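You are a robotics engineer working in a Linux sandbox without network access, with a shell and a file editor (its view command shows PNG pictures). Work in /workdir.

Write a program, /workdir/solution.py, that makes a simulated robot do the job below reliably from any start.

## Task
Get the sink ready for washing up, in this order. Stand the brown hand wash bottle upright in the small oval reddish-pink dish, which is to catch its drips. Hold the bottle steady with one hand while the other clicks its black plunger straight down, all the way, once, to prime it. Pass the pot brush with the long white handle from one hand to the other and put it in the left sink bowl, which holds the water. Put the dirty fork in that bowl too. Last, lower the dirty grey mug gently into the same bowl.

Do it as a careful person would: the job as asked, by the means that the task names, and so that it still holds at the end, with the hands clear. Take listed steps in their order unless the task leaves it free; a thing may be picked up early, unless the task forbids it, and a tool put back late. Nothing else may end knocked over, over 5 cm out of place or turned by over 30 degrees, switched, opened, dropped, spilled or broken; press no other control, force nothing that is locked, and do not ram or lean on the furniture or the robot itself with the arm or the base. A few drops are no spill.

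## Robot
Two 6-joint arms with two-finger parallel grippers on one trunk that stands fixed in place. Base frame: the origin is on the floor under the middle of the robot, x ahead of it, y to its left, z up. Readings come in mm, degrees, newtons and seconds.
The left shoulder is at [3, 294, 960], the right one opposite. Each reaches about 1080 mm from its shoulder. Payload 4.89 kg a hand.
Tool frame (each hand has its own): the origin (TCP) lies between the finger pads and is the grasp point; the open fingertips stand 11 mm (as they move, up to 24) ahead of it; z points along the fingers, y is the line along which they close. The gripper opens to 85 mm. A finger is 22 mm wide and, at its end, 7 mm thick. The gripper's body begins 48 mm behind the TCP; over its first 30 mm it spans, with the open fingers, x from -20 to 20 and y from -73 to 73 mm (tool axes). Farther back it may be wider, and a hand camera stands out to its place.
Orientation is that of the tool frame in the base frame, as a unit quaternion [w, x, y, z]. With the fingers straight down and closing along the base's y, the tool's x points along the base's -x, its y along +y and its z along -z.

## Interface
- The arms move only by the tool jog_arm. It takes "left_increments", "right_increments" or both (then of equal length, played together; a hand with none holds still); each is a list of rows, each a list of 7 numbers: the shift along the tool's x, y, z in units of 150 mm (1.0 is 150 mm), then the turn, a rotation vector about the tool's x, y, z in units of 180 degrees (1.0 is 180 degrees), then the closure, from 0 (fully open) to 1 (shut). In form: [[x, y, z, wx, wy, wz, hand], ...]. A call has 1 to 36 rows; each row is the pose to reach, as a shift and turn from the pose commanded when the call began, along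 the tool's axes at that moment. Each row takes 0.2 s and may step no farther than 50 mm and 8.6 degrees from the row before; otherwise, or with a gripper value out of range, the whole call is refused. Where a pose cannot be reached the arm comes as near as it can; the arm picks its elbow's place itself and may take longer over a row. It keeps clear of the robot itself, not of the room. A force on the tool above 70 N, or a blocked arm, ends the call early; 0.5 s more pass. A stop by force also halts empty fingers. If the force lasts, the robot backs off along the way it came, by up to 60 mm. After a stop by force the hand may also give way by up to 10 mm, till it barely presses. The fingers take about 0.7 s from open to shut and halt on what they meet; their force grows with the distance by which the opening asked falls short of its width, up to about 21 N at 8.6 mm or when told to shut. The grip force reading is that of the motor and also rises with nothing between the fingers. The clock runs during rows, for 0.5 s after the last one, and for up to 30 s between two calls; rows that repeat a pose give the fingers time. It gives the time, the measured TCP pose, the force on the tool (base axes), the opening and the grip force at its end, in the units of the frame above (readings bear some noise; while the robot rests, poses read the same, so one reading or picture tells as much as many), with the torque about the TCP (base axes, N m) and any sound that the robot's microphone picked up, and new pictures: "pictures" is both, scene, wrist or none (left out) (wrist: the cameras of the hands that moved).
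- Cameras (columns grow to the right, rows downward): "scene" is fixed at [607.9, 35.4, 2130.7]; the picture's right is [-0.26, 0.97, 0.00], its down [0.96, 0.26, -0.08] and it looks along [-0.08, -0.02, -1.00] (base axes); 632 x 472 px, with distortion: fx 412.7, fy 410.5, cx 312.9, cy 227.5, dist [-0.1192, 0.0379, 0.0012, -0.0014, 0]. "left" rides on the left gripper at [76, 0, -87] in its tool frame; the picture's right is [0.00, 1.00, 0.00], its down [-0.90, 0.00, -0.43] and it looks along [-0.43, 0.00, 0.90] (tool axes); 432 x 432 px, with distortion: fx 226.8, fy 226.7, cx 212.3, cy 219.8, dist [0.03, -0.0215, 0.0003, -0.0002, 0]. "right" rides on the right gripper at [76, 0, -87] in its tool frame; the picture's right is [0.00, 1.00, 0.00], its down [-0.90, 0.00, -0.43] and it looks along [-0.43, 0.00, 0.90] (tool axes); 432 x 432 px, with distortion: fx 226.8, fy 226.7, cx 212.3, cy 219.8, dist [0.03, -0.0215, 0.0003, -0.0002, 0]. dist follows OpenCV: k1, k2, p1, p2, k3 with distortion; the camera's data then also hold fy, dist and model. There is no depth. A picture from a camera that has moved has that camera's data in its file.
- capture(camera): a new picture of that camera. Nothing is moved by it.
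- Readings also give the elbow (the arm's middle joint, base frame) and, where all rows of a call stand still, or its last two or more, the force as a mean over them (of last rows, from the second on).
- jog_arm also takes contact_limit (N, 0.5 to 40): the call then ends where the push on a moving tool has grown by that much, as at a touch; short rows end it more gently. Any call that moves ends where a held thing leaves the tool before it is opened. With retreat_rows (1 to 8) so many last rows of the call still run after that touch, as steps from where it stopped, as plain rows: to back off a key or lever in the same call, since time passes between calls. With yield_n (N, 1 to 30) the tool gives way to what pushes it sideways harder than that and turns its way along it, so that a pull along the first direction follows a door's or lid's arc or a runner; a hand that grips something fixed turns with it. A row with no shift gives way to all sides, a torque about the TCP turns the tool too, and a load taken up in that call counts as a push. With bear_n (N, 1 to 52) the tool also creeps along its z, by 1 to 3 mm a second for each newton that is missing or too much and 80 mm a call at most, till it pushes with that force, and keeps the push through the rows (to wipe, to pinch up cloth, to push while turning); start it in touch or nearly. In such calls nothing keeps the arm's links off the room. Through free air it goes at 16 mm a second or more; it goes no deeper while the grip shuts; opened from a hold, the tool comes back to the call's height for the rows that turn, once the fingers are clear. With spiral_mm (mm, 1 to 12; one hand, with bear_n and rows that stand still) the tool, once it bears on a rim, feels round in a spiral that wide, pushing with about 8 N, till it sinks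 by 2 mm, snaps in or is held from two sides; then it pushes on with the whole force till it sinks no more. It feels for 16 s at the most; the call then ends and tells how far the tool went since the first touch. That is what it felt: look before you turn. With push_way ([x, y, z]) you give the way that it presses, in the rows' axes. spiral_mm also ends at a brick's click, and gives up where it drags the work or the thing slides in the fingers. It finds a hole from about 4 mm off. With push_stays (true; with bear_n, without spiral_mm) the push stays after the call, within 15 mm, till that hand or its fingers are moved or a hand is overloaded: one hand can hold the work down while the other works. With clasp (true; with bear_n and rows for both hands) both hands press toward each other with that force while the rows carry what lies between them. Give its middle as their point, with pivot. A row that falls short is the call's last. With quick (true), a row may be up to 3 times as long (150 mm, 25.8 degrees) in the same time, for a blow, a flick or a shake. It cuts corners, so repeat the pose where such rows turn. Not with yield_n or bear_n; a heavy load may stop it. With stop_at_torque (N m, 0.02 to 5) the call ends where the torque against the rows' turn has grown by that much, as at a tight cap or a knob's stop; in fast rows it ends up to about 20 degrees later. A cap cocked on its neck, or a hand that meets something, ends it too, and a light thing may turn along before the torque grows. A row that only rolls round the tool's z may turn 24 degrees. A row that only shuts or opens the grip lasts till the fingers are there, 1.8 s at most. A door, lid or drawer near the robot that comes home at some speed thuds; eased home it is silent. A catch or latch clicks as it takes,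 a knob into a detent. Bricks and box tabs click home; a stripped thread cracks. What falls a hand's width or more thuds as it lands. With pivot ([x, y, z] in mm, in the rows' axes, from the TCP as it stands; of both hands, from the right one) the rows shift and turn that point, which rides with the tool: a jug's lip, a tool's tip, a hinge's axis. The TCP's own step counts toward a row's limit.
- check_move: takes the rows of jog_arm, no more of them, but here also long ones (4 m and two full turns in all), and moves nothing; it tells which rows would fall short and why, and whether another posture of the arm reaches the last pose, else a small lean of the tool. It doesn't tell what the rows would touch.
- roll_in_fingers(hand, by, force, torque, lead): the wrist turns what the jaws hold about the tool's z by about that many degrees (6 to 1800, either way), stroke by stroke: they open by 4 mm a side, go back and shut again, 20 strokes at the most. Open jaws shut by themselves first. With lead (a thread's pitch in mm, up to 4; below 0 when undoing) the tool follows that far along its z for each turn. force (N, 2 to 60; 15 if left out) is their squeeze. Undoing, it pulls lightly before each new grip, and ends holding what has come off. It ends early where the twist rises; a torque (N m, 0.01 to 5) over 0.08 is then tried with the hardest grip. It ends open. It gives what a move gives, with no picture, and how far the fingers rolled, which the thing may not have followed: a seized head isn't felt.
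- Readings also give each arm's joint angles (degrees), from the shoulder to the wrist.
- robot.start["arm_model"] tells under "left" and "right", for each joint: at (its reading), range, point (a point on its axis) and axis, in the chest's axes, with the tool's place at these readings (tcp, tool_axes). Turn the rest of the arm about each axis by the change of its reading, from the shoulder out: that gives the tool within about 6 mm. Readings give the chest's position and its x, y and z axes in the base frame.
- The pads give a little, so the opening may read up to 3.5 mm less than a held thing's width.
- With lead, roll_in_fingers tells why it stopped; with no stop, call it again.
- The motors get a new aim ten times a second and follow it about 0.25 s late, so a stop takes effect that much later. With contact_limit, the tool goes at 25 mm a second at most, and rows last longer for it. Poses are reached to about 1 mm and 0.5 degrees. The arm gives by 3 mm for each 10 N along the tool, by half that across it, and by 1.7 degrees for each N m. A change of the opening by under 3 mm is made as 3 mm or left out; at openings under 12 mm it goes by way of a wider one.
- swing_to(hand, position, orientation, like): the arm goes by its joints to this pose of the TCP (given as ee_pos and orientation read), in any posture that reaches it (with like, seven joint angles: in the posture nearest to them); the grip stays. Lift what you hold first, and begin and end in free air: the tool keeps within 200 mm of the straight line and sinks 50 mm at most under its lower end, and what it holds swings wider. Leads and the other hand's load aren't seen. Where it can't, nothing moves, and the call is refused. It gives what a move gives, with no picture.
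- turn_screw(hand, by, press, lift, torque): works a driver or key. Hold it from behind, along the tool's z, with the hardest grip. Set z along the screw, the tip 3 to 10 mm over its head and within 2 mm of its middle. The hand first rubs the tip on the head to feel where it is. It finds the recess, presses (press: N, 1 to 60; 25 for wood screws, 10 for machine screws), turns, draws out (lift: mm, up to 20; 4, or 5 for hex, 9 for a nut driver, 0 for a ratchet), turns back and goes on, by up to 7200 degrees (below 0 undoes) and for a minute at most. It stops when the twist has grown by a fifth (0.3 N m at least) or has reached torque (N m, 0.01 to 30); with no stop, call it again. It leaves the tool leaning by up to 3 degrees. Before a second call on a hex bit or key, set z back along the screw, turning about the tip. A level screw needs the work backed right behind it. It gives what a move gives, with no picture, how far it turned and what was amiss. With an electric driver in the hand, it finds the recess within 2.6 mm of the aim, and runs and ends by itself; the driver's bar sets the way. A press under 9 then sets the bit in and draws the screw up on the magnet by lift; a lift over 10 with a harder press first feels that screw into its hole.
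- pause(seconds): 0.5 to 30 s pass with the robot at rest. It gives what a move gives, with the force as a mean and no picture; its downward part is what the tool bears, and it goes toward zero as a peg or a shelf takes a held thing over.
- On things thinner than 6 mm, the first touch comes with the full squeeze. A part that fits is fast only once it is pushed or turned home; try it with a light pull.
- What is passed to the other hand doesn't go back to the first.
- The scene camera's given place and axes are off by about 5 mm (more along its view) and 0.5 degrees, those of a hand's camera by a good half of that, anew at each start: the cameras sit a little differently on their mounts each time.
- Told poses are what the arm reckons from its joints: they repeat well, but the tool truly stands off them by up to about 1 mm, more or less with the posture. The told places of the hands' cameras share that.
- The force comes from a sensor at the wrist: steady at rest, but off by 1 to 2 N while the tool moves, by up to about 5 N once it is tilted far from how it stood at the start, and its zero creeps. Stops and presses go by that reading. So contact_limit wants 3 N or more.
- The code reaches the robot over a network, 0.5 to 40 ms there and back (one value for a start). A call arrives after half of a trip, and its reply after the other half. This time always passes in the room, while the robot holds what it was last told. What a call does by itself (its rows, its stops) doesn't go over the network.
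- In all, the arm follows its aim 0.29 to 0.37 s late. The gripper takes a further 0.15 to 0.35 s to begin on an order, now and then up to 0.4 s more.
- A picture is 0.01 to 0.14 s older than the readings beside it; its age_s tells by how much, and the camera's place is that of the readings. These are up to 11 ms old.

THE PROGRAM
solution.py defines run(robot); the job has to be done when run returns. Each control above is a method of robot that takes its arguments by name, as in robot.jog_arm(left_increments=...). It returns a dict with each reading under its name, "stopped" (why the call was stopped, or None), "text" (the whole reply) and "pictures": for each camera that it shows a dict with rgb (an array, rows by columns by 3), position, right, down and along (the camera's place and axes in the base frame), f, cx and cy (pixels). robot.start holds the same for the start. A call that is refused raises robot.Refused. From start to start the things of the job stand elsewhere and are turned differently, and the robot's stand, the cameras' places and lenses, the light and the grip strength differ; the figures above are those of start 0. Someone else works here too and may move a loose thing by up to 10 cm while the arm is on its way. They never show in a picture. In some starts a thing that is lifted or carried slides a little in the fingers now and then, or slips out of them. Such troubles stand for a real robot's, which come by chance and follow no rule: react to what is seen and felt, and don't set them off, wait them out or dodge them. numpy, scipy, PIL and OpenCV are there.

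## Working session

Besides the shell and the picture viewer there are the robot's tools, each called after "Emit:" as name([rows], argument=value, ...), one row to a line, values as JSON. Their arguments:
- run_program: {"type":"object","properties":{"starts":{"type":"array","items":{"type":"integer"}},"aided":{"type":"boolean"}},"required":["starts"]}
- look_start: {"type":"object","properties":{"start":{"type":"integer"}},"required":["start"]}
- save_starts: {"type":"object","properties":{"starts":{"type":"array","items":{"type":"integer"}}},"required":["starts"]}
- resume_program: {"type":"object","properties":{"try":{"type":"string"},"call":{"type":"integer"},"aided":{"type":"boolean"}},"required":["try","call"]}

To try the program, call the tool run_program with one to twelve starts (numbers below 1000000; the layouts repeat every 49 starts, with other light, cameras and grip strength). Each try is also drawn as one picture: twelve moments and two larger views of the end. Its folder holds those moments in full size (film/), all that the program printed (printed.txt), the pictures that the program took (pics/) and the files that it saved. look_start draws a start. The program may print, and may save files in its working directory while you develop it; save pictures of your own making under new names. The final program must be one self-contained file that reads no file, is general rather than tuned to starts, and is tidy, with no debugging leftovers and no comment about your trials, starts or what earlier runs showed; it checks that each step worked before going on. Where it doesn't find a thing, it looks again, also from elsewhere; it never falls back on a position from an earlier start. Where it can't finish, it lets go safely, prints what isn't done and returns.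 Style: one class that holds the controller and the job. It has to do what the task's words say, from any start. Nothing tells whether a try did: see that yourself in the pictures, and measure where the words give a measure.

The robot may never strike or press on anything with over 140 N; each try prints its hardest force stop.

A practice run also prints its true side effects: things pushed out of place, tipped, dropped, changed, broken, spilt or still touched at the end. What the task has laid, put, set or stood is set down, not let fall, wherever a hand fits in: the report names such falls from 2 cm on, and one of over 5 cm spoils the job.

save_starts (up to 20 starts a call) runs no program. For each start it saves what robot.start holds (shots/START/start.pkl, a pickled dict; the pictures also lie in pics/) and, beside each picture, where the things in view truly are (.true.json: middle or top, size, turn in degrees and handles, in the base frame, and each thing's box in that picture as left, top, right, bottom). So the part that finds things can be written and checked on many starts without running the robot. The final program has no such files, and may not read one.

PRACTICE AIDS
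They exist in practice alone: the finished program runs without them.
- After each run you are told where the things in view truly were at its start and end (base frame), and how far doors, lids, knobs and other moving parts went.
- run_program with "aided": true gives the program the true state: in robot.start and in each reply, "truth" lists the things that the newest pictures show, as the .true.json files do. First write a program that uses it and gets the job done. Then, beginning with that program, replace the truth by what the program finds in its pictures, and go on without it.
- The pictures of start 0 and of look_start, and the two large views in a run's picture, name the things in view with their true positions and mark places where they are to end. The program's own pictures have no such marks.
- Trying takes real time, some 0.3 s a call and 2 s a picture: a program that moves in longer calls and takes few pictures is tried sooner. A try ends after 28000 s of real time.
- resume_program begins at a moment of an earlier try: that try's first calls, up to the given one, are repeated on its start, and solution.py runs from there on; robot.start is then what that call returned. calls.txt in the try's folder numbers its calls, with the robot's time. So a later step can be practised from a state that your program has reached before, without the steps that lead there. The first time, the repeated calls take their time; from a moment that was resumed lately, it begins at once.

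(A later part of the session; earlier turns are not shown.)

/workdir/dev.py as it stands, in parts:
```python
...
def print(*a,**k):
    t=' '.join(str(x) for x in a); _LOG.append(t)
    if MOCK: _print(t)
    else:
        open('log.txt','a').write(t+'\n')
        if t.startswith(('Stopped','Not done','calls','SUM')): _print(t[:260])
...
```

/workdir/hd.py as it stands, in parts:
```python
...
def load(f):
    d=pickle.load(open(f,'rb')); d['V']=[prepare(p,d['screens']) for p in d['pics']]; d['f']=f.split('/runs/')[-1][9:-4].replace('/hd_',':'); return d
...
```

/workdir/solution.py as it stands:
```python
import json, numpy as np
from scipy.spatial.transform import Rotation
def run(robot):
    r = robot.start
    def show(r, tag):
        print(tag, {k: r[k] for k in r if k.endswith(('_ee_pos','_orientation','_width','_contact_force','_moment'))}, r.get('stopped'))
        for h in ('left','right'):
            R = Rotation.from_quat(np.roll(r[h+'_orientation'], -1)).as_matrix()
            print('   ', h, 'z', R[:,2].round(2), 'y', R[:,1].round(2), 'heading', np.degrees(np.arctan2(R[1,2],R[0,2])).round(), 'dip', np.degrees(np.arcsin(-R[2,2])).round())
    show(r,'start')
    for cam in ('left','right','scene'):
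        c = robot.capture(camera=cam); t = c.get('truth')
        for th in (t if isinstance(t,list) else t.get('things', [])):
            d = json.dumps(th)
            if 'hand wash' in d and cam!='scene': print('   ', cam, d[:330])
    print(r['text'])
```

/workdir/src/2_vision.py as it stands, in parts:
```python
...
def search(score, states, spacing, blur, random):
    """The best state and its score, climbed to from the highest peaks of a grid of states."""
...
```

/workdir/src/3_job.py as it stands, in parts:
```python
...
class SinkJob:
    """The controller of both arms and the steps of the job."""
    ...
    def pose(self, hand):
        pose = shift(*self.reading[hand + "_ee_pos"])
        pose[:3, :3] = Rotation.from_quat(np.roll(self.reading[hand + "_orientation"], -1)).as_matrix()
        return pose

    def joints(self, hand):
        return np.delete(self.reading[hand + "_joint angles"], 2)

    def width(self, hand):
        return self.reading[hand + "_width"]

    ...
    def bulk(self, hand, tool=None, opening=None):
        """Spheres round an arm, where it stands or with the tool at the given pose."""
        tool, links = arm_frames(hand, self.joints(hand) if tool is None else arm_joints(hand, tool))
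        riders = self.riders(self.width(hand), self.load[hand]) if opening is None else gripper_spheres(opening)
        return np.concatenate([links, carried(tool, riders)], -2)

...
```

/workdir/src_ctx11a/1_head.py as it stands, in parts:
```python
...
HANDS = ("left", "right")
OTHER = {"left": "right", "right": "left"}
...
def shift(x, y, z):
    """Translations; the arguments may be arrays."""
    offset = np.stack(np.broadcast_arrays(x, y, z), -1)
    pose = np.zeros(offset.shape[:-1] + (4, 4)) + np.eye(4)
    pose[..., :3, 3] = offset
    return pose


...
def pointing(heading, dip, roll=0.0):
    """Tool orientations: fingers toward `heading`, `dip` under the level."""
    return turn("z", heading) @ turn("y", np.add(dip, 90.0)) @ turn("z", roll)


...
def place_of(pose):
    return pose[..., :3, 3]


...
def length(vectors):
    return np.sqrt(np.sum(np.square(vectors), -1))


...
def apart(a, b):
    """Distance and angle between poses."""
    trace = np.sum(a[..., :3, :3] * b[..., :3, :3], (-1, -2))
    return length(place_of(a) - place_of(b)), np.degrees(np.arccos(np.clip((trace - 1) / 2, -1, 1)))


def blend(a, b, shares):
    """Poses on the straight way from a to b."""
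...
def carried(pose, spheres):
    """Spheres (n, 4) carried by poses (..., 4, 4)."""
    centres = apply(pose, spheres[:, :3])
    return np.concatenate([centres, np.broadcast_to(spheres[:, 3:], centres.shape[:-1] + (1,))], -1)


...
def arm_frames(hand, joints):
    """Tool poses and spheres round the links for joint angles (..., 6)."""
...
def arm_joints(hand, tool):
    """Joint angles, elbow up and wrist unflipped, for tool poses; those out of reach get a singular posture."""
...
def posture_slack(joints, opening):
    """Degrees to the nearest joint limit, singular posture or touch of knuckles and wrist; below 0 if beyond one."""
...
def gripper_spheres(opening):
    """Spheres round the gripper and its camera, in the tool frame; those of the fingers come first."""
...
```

Emit:
resume_program(try="057_start174", call=40, aided=true)

```text
start 174: the program ran to its end; ended at 91 s after 3 calls; force stops 0; side effects: amber soap is still touched; picture: runs/059_start174/film.png
truly, at the start (base frame, mm): hand wash bottle middle [954.0, 29.0, 1007.0], turned 48.0 degrees; trinket dish middle [444.0, 205.0, 919.0], turned 20.0 degrees; black hand wash pump middle [956.0, 27.0, 1122.0], slid to -0.0 (shut 0.0, open 12.0); pot brush middle [689.0, -622.0, 770.0], turned 12.0 degrees; left sink bowl top [688.0, -145.0, 751.0], turned -90.0 degrees; dirty fork middle [392.0, -491.0, 921.0], turned -68.0 degrees; dirty mug middle [413.0, 391.0, 957.0], turned 84.0 degrees
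truly, at the end (base frame, mm): hand wash bottle middle [445.0, 206.0, 1083.0], turned 32.0 degrees; trinket dish middle [444.0, 205.0, 919.0], turned 20.0 degrees; black hand wash pump middle [446.0, 204.0, 1198.0], slid to -0.0 (shut 0.0, open 12.0); pot brush middle [689.0, -622.0, 770.0], turned 12.0 degrees; left sink bowl top [688.0, -145.0, 751.0], turned -90.0 degrees; dirty fork middle [392.0, -491.0, 921.0], turned -68.0 degrees; dirty mug middle [413.0, 391.0, 957.0], turned 84.0 degrees; cutlery holder middle [764.0, 155.0, 995.0], turned -90.0 degrees; dish rack middle [755.0, 276.0, 1012.0], turned -90.0 degrees; dish rack drip tray middle [755.0, 276.0, 918.0], turned -90.0 degrees; baking pan middle [872.0, 245.0, 1120.0], turned -90.0 degrees
truly, parts that move: black hand wash pump slides from 0 (shut) to 12 (open) mm: -0 at the start, -0 to -0 on the way, -0 at the end; utensil drawer slides from 0 (shut) to 400 (open) mm: 0 at the start, 0 to 0 on the way, 0 at the end; grey hand soap pump slides from 0 (shut) to 12 (open) mm: -0 at the start, -0 to -0 on the way, -0 at the end; pull-down spray head slides from 0 (shut) to 60 (open) mm: -0 at the start, -0 to -0 on the way, -0 at the end; tap spout turns from 0 (shut) to -75 (open) degrees: 0 at the start, 0 to 0 on the way, 0 at the end
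start {'left_ee_pos': [358.4, 641.1, 1269.2], 'left_orientation': [0.024, 0.094, 0.995, -0.003], 'left_contact_force': [0.6, -0.1, 0.0], 'left_moment': [0.01, 0.09, -0.02], 'left_width': 85.2, 'right_ee_pos': [445.0, 206.3, 1160.0], 'right_orientation': [0.575, -0.066, 0.813, 0.054], 'right_contact_force': [-0.3, 0.5, 1.5], 'right_moment': [-0.18, 0.47, -0.13], 'right_width': 26.4} None
    left z [ 0.05 -0.01 -1.  ] y [ 0.19  0.98 -0.  ] heading -13.0 dip 87.0
    right z [ 0.93  0.16 -0.33] y [-0.17  0.99  0.01] heading 10.0 dip 19.0
    left {"name": "hand wash bottle", "centre": [445.0, 206.0, 1083.0], "size": [49.0, 41.0, 187.0], "yaw": 32.0, "tilt": 0, "foot_top_z": [990.0, 1177.0]}
    left {"name": "black hand wash pump", "centre": [446.0, 203.0, 1198.0], "handles": [[444.0, 206.0, 1208.0]], "moves": "slides", "axis": [0.0, 0.01, -1.0], "now": -0.0, "shut_open": [0.0, 12.0]}
    right {"name": "hand wash bottle", "centre": [445.0, 206.0, 1083.0], "size": [49.0, 41.0, 187.0], "yaw": 32.0, "tilt": 0, "foot_top_z": [990.0, 1177.0]}
    right {"name": "black hand wash pump", "centre": [446.0, 203.0, 1198.0], "handles": [[444.0, 206.0, 1208.0]], "moves": "slides", "axis": [0.0, 0.01, -1.0], "now": -0.0, "shut_open": [0.0, 12.0]}
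t: 90.5
left_ee_pos: [358.4, 641.1, 1269.2]
left_orientation: [0.024, 0.094, 0.995, -0.003]
left_contact_force: [0.6, -0.1, 0.0]
left_moment: [0.01, 0.09, -0.02]
left_width: 85.2
left_grip_force: 0.1
left_joint angles: [-59.5, -17.3, 0.0, 85.8, 69.3, 87.3, -70.3]
left_elbow: [1.9, 307.8, 1365.8]
left hand out of reach, approached as far as the arm can: row 15 (row 15: the arm would meet the other arm; short by 11.0 mm and 4.0 degrees)
right_ee_pos: [445.0, 206.3, 1160.0]
right_orientation: [0.575, -0.066, 0.813, 0.054]
right_contact_force: [-0.3, 0.5, 1.5]
right_moment: [-0.18, 0.47, -0.13]
right_width: 26.4
right_grip_force: 35.8
right_joint angles: [62.0, 27.6, 0.0, 90.2, 178.0, 138.1, 23.8]
right_elbow: [146.0, -243.1, 1337.0]
left joints allow a turn about the tool's z of: [100.0, -240.0]
chest position: [-0.0, -0.1, 960.1]
chest axes: [[1.0, 0.0, 0.0], [0.0, 1.0, 0.0001], [0.0, -0.0001, 1.0]]
```

```bash
cd /workdir && cp solution_v12.py solution.py && cat > t14.py <<'E'
exec(open('src/1_head.py').read())
np.set_printoptions(precision=0,suppress=True,linewidth=200)
ql=np.array([-59.5,-17.3,85.8,69.3,87.3,-70.3]); qr=np.array([62.0,27.6,90.2,178.0,138.1,23.8])
def G(ql):
    Tl,L=arm_frames('left',ql); Tr,R=arm_frames('right',qr); R=np.vstack([R,carried(Tr,gripper_spheres(26))])
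    D=length(L[:,None,:3]-R[None,:,:3])-L[:,None,3]-R[None,:,3]
    k=np.argsort(D.ravel())[:4]; print(place_of(Tl),[(i//D.shape[1],i%D.shape[1],round(D.ravel()[i])) for i in k.tolist()]); return L,R
L,R=G(ql); print(L[:9]); print(R[14:24])
for p in ((330,640,1280),(330,560,1280),(330,480,1280),(250,640,1280)):
    q=arm_joints('left',shift(*p)@pointing(0,90)); print(q); G(q)
E
python3 t14.py; grep -n "rest" runs/058_start174/log.txt | head -3; grep "berth bottle" runs/058_start174/log.txt
```

```text
[ 359.  641. 1269.] [(6, 21, 29), (7, 21, 30), (6, 20, 42), (10, 21, 50)]
[[  67.  416.  960.   61.]
 [ 136.  375.  960.   61.]
 [ 194.  341.  960.   78.]
 [ 168.  332. 1027.   56.]
 [ 158.  314. 1094.   56.]
 [ 147.  296. 1160.   56.]
 [ 137.  278. 1227.   56.]
 [ 126.  260. 1294.   56.]
 [   2.  308. 1366.   66.]]
[[ 252.  -44. 1218.   48.]
 [ 277.    3. 1190.   48.]
 [ 312.   62. 1154.   60.]
 [ 272.   83. 1154.   60.]
 [ 234.  103. 1154.   60.]
 [ 196.  120. 1149.   56.]
 [ 209.  145. 1197.   56.]
 [ 213.  166. 1243.   52.]
 [ 259.  174. 1227.   46.]
 [ 296.  180. 1213.   43.]]
[-62. -19.  85.  66.  90. -62.]
[ 330.  640. 1280.] [(7, 21, 25), (6, 21, 26), (6, 20, 39), (10, 21, 44)]
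[-54. -25.  88.  63.  90. -54.]
[ 330.  560. 1280.] [(6, 21, 31), (6, 20, 35), (7, 21, 36), (5, 20, 47)]
[-42. -28.  90.  61.  90. -42.]
[ 330.  480. 1280.] [(5, 19, 64), (5, 20, 65), (6, 20, 66), (6, 21, 69)]
[-77. -26.  89.  62.  90. -77.]
[ 250.  640. 1280.] [(7, 21, -14), (10, 21, -1), (6, 21, 8), (7, 20, 17)]
   berth bottle right K[-246.  349.  914.] yaw 15 tilt 0 cost 2.5 sep -43 armgap 41 q[ 60.  30. 100. 195. 127.  16.]
```

```bash
cd /workdir && cat src/1_head.py src/2_vision.py src/3_job.py > solution.py && cat >> solution.py <<'E'

import re,pickle
def run(robot):
    j=SinkJob(robot); R=np.random.default_rng(1); out=[]
    for hand in HANDS:
        other=j.bulk(OTHER[hand],opening=j.width(OTHER[hand])); T0=j.pose(hand); q0=j.joints(hand); n=0; grip=gripper_spheres(j.width(hand))
        for _ in range(6000):
            if n>=45: break
            q=q0+R.normal(0,1,6)*[35,20,25,35,25,40]*R.uniform(0.3,1.5)
            T=arm_frames(hand,q)[0]
            d,a=apart(T0,T)
            if d>500 or a>100: continue
            P=blend(T0,T,np.linspace(0,1,37)[1:]); Q=arm_joints(hand,P)
            if posture_slack(Q,j.width(hand)).min()<3 or np.abs(np.diff(Q,axis=0)).max()>10: continue
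            tools,L=arm_frames(hand,Q); B=np.concatenate([L,carried(tools,grip)],-2)
            D=length(B[:,:,None,:3]-other[None,None,:,:3])-B[:,:,None,3]-other[None,None,:,3]; g=D.min((1,2))
            if g.min()>-5 or g[:4].min()<28: continue
            S=np.linalg.inv(T0)@P
            rows=np.c_[place_of(S)/150,Rotation.from_matrix(S[:,:3,:3]).as_rotvec()/np.pi,np.full(36,1-j.width(hand)/85.5)]
            t=robot.check_move(**{hand+'_increments':rows.tolist()})['text']; n+=1
            if n==1: print(t[:700])
            out.append((hand,t,D.astype('f2'),Q))
    pickle.dump(out,open('cm.pkl','wb'))
E
```

```text
(no output)
```

Emit:
resume_program(try="057_start174", call=30, aided=false)

```text
start 174: the program ran to its end; ended at 90 s after 90 calls; force stops 0; side effects: amber soap is still touched; picture: runs/060_start174/film.png
truly, at the start (base frame, mm): hand wash bottle middle [954.0, 29.0, 1007.0], turned 48.0 degrees; trinket dish middle [444.0, 205.0, 919.0], turned 20.0 degrees; black hand wash pump middle [956.0, 27.0, 1122.0], slid to -0.0 (shut 0.0, open 12.0); pot brush middle [689.0, -622.0, 770.0], turned 12.0 degrees; left sink bowl top [688.0, -145.0, 751.0], turned -90.0 degrees; dirty fork middle [392.0, -491.0, 921.0], turned -68.0 degrees; dirty mug middle [413.0, 391.0, 957.0], turned 84.0 degrees
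truly, at the end (base frame, mm): hand wash bottle middle [445.0, 206.0, 1085.0], turned 45.0 degrees; trinket dish middle [444.0, 205.0, 919.0], turned 20.0 degrees; black hand wash pump middle [447.0, 205.0, 1200.0], slid to -0.0 (shut 0.0, open 12.0); pot brush middle [689.0, -622.0, 770.0], turned 12.0 degrees; left sink bowl top [688.0, -145.0, 751.0], turned -90.0 degrees; dirty fork middle [392.0, -491.0, 921.0], turned -68.0 degrees; dirty mug middle [413.0, 391.0, 957.0], turned 84.0 degrees; cutlery holder middle [764.0, 155.0, 995.0], turned -90.0 degrees; dish rack middle [755.0, 276.0, 1012.0], turned -90.0 degrees; dish rack drip tray middle [755.0, 276.0, 918.0], turned -90.0 degrees; baking pan middle [872.0, 245.0, 1120.0], turned -90.0 degrees
truly, parts that move: black hand wash pump slides from 0 (shut) to 12 (open) mm: -0 at the start, -0 to -0 on the way, -0 at the end; utensil drawer slides from 0 (shut) to 400 (open) mm: 0 at the start, 0 to 0 on the way, 0 at the end; grey hand soap pump slides from 0 (shut) to 12 (open) mm: -0 at the start, -0 to -0 on the way, -0 at the end; pull-down spray head slides from 0 (shut) to 60 (open) mm: -0 at the start, -0 to -0 on the way, -0 at the end; tap spout turns from 0 (shut) to -75 (open) degrees: 0 at the start, 0 to 0 on the way, 0 at the end
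left hand would fall short: row 7, 8, 9, 10, 11, 12, 13, 14, 15, 16, 17, 18, 19, 20, 21, 22, 23, 24, 25, 26, 27, 28, 29, 30, 31, 32, 33, 34, 35, 36 (row 7: the arm would meet the other arm; short by 10.0 mm and 2.0 degrees; another posture of the arm reaches the last pose)
right hand would fall short: row 25, 26, 27, 28, 29, 30, 31, 32, 33, 34, 35, 36 (row 25: the arm would meet the other arm; short by 7.0 mm and 1.0 degrees; no clear posture reaches the last pose from here)
```

```bash
cd /workdir && cat > t15.py <<'E'
import pickle,re,numpy as np,sys,glob,collections
C=collections.defaultdict(list)
def part(i): return 'sh' if i<3 else 'up' if i<8 else 'elb' if i<11 else 'fore' if i<16 else 'w1' if i<19 else 'w2' if i<21 else 'w3' if i<24 else 'fing' if i<56 else 'body' if i<61 else 'cam'
for f in sys.argv[1:]:
  for hand,t,D,Q in pickle.load(open(glob.glob(f'runs/{f}*/cm.pkl')[0],'rb')):
    D=D.astype(float); m=re.search(r'\(row (\d+): ([^;]*); short by ([\d.]+) mm',t); g=D.min((1,2))
    if not m: C['none'].append(round(g.min())); continue
    if 'other arm' not in m[2]: C[m[2]].append(1); continue
    k=int(m[1])-1; i,j=np.unravel_index(D[k].argmin(),D[k].shape)
    C[tuple(sorted((part(i),part(j))))].append((round(g[k-1]),round(g[k])))
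for k,v in C.items(): print(k,sorted(v))
E
python3 t15.py 060
```

```text
('elb', 'w3') [(21, 16), (21, 16), (22, 19), (25, 21), (26, 22), (26, 23), (27, 24), (28, 24), (28, 25), (28, 25), (28, 25), (28, 25), (28, 26), (29, 24), (29, 25), (29, 26), (29, 27), (29, 28), (30, 24), (30, 27), (32, 29), (32, 29), (32, 29), (33, 27), (33, 28), (33, 29), (33, 30), (33, 30), (35, 31), (35, 32), (36, 34), (37, 33), (37, 33), (37, 34), (38, 33), (38, 33), (38, 34), (38, 35), (39, 32), (39, 34), (39, 34), (39, 36), (40, 37), (41, 35), (41, 38), (42, 39), (42, 40), (43, 40), (43, 41), (44, 41), (44, 42), (45, 41)]
('up', 'w3') [(-15, -18), (15, 11), (16, 11), (18, 15), (19, 16), (22, 17), (22, 18), (25, 23), (26, 19), (29, 27), (35, 31), (44, 42), (45, 43), (46, 44), (46, 44), (46, 44), (46, 44)]
none [-48, -30, -12, -9, -5]
('fing', 'up') [(-10, -16), (-7, -14), (-6, -16), (-4, -9), (-3, -10), (0, -6), (3, -5), (3, -2), (4, -1), (15, 10), (22, 17), (37, 31), (39, 32)]
('fing', 'sh') [(18, 10)]
('cam', 'up') [(-12, -16), (-11, -16)]
```

```bash
cd /workdir && cat > t16.py <<'E'
import pickle,re,numpy as np,sys,glob,collections
exec(open('src/1_head.py').read())
np.set_printoptions(precision=0,suppress=True,linewidth=200)
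C=collections.defaultdict(list)
for hand,t,D,Q in pickle.load(open(glob.glob(f'runs/060*/cm.pkl')[0],'rb')):
    D=D.astype(float); m=re.search(r'\(row (\d+): ([^;]*); short by ([\d.]+) mm',t); g=D.min((1,2))
    if not m: k=g.argmin(); i,j=np.unravel_index(D[k].argmin(),D[k].shape); print('free',hand,i,j,round(g[k])); continue
    k=int(m[1])-1; A=D[k] if hand=='left' else D[k].T
    i,j=np.unravel_index(A.argmin(),A.shape)
    C[(hand[0],int(i),int(j))].append(round(g[k]))
    if hand=='left' and j==21 and (g[k]>40 or g[k]<20): print(Q[k],A[5:12,21],A[5:12,20],A[5:12,19])
for k in sorted(C): print(k,sorted(C[k]))
E
python3 t16.py
```

```text
[-65. -27. 108.  58.  94. -43.] [ 98.  59.  44. 172. 106.  45. 205.] [ 86.  60.  61. 189. 129.  75. 227.] [ 92.  81.  94. 216. 161. 116. 258.]
[-63. -29.  84.  59. 125. -29.] [ 96.  58.  44. 175. 109.  46. 211.] [ 82.  57.  58. 191. 129.  73. 235.] [ 86.  74.  88. 214. 158. 110. 267.]
[-81. -28.  89.  60.  67. -41.] [109.  59.  28. 119.  62.  16. 180.] [100.  63.  50. 141.  91.  55. 207.] [110.  88.  90. 172. 131. 104. 243.]
[-65. -27.  85.  64. 109. -48.] [ 98.  59.  44. 171. 105.  44. 212.] [ 86.  60.  61. 189. 128.  75. 237.] [ 92.  81.  94. 215. 161. 116. 271.]
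free left 26 23 -5
[-66. -27.  97.  68.  84. -81.] [ 98.  58.  42. 168. 103.  41. 206.] [ 86.  59.  59. 186. 126.  72. 230.] [ 92.  80.  92. 212. 158. 114. 262.]
[ -84.  -28.   89.    7.  114. -132.] [113.  62.  30. 111.  56.  16. 175.] [104.  67.  52. 133.  86.  55. 202.] [115.  92.  92. 166. 128. 105. 239.]
[-63. -30.  92.  36. 110. -20.] [ 96.  57.  44. 175. 108.  45. 207.] [ 81.  55.  57. 190. 127.  71. 229.] [ 84.  72.  85. 213. 156. 107. 260.]
[-67. -27.  87.  72.  94. -77.] [ 98.  58.  41. 166. 101.  41. 209.] [ 87.  60.  60. 184. 125.  72. 234.] [ 94.  81.  93. 211. 158. 114. 268.]
free left 60 50 -48
[-66. -27.  90.  70.  98. -68.] [ 98.  58.  42. 168. 102.  41. 208.] [ 86.  59.  59. 186. 126.  72. 233.] [ 92.  80.  93. 212. 158. 114. 266.]
free left 37 58 -30
[-65. -27.  97.  66.  83. -72.] [ 98.  59.  43. 170. 105.  44. 208.] [ 86.  60.  61. 188. 128.  74. 232.] [ 92.  81.  94. 215. 161. 116. 264.]
[-66. -27.  84.  52. 102. -46.] [ 98.  59.  42. 167. 103.  42. 212.] [ 87.  61.  61. 186. 126.  74. 237.] [ 94.  82.  95. 213. 160. 116. 271.]
[-66. -27.  86.  62. 106. -48.] [ 98.  58.  42. 169. 103.  42. 210.] [ 85.  59.  59. 186. 126.  73. 235.] [ 92.  80.  92. 213. 159. 114. 268.]
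free right 21 5 -12
free right 23 5 -9
('l', 7, 21) [42, 43, 44, 44, 44, 44]
('l', 10, 21) [16, 16, 24, 24, 25, 25, 27, 28, 29, 29, 29, 30, 30, 32, 32, 33, 33, 33, 33, 34, 34, 34, 34, 34, 35, 35, 36, 37, 38, 39, 40, 40, 41, 41, 41, 42]
('r', 2, 52) [10]
('r', 4, 50) [-2]
('r', 4, 52) [-16, -14, -9, -1]
('r', 4, 54) [-10]
('r', 4, 61) [-16]
('r', 5, 52) [-16]
('r', 5, 54) [-6, 17]
('r', 5, 61) [-16]
('r', 6, 21) [-18, 11]
('r', 6, 52) [10]
('r', 6, 54) [-5]
('r', 7, 21) [11, 15, 16, 17, 23]
('r', 7, 22) [18, 19, 27]
('r', 7, 23) [31]
('r', 7, 52) [31, 32]
('r', 10, 21) [21, 22, 23, 24, 24, 25, 25, 25, 26, 26, 27, 28, 29, 31]
('r', 10, 22) [19, 27]
```

```bash
cd /workdir && ls && wc -l src/*.py && cat build.sh
```

```text
base0.py
build.sh
bv.py
dev.py
dv.py
e1.py
e10.py
e11.py
e12.py
e13.py
e14.py
e15.py
e2.py
e3.py
e4.py
e5.py
e6.py
e7.py
e8.py
e9.py
ed.py
endv.py
fix.py
g16.py
g17.py
geo.py
h1.py
h2.py
h3.py
h4.py
hb.py
hb2.py
hd.py
hf.py
hg.py
hk.py
hl.py
hv.py
kin.py
lm.py
mock.py
mock2.py
mont.py
pics
probe.py
probe2.py
probe3.py
probe4.py
probe5.py
probe6.py
res93.py
runs
scen.py
scen2.py
scen3.py
scen4.py
scen5.py
scen6.py
scen7.py
scen8.py
seq.py
shapes.py
sheet.py
shots
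solution.py
solution_023.py
solution_v10.py
solution_v11.py
solution_v12.py
solution_v7.py
solution_v8.py
solution_v9.py
src
src_ctx10a
src_ctx11a
src_ctx4
src_ctx6a
src_ctx7a
src_ctx8a
src_ctx9a
start0
t1.py
t10.py
t11.py
t12.py
t13.py
t14.py
t15.py
t16.py
t2.py
t3.py
t4.py
t5.py
t6.py
t7.py
t8.py
t9.py
tab.py
tab2.py
tk.py
v
vb.py
vc.py
ve.py
ve2.py
vf.py
vg.py
vh.py
vk.py
vk2.py
vl.py
vm.py
vs.py
vsl.py
vt.py
vw.py
  349 src/1_head.py
  384 src/2_vision.py
  796 src/3_job.py
 1529 total
#!/bin/sh
cd /workdir
cat src/1_head.py src/2_vision.py src/3_job.py > solution.py
[ "$1" = dev ] && cat dev.py >> solution.py
python3 -c "import ast;ast.parse(open('solution.py').read())" && wc -l solution.py
```

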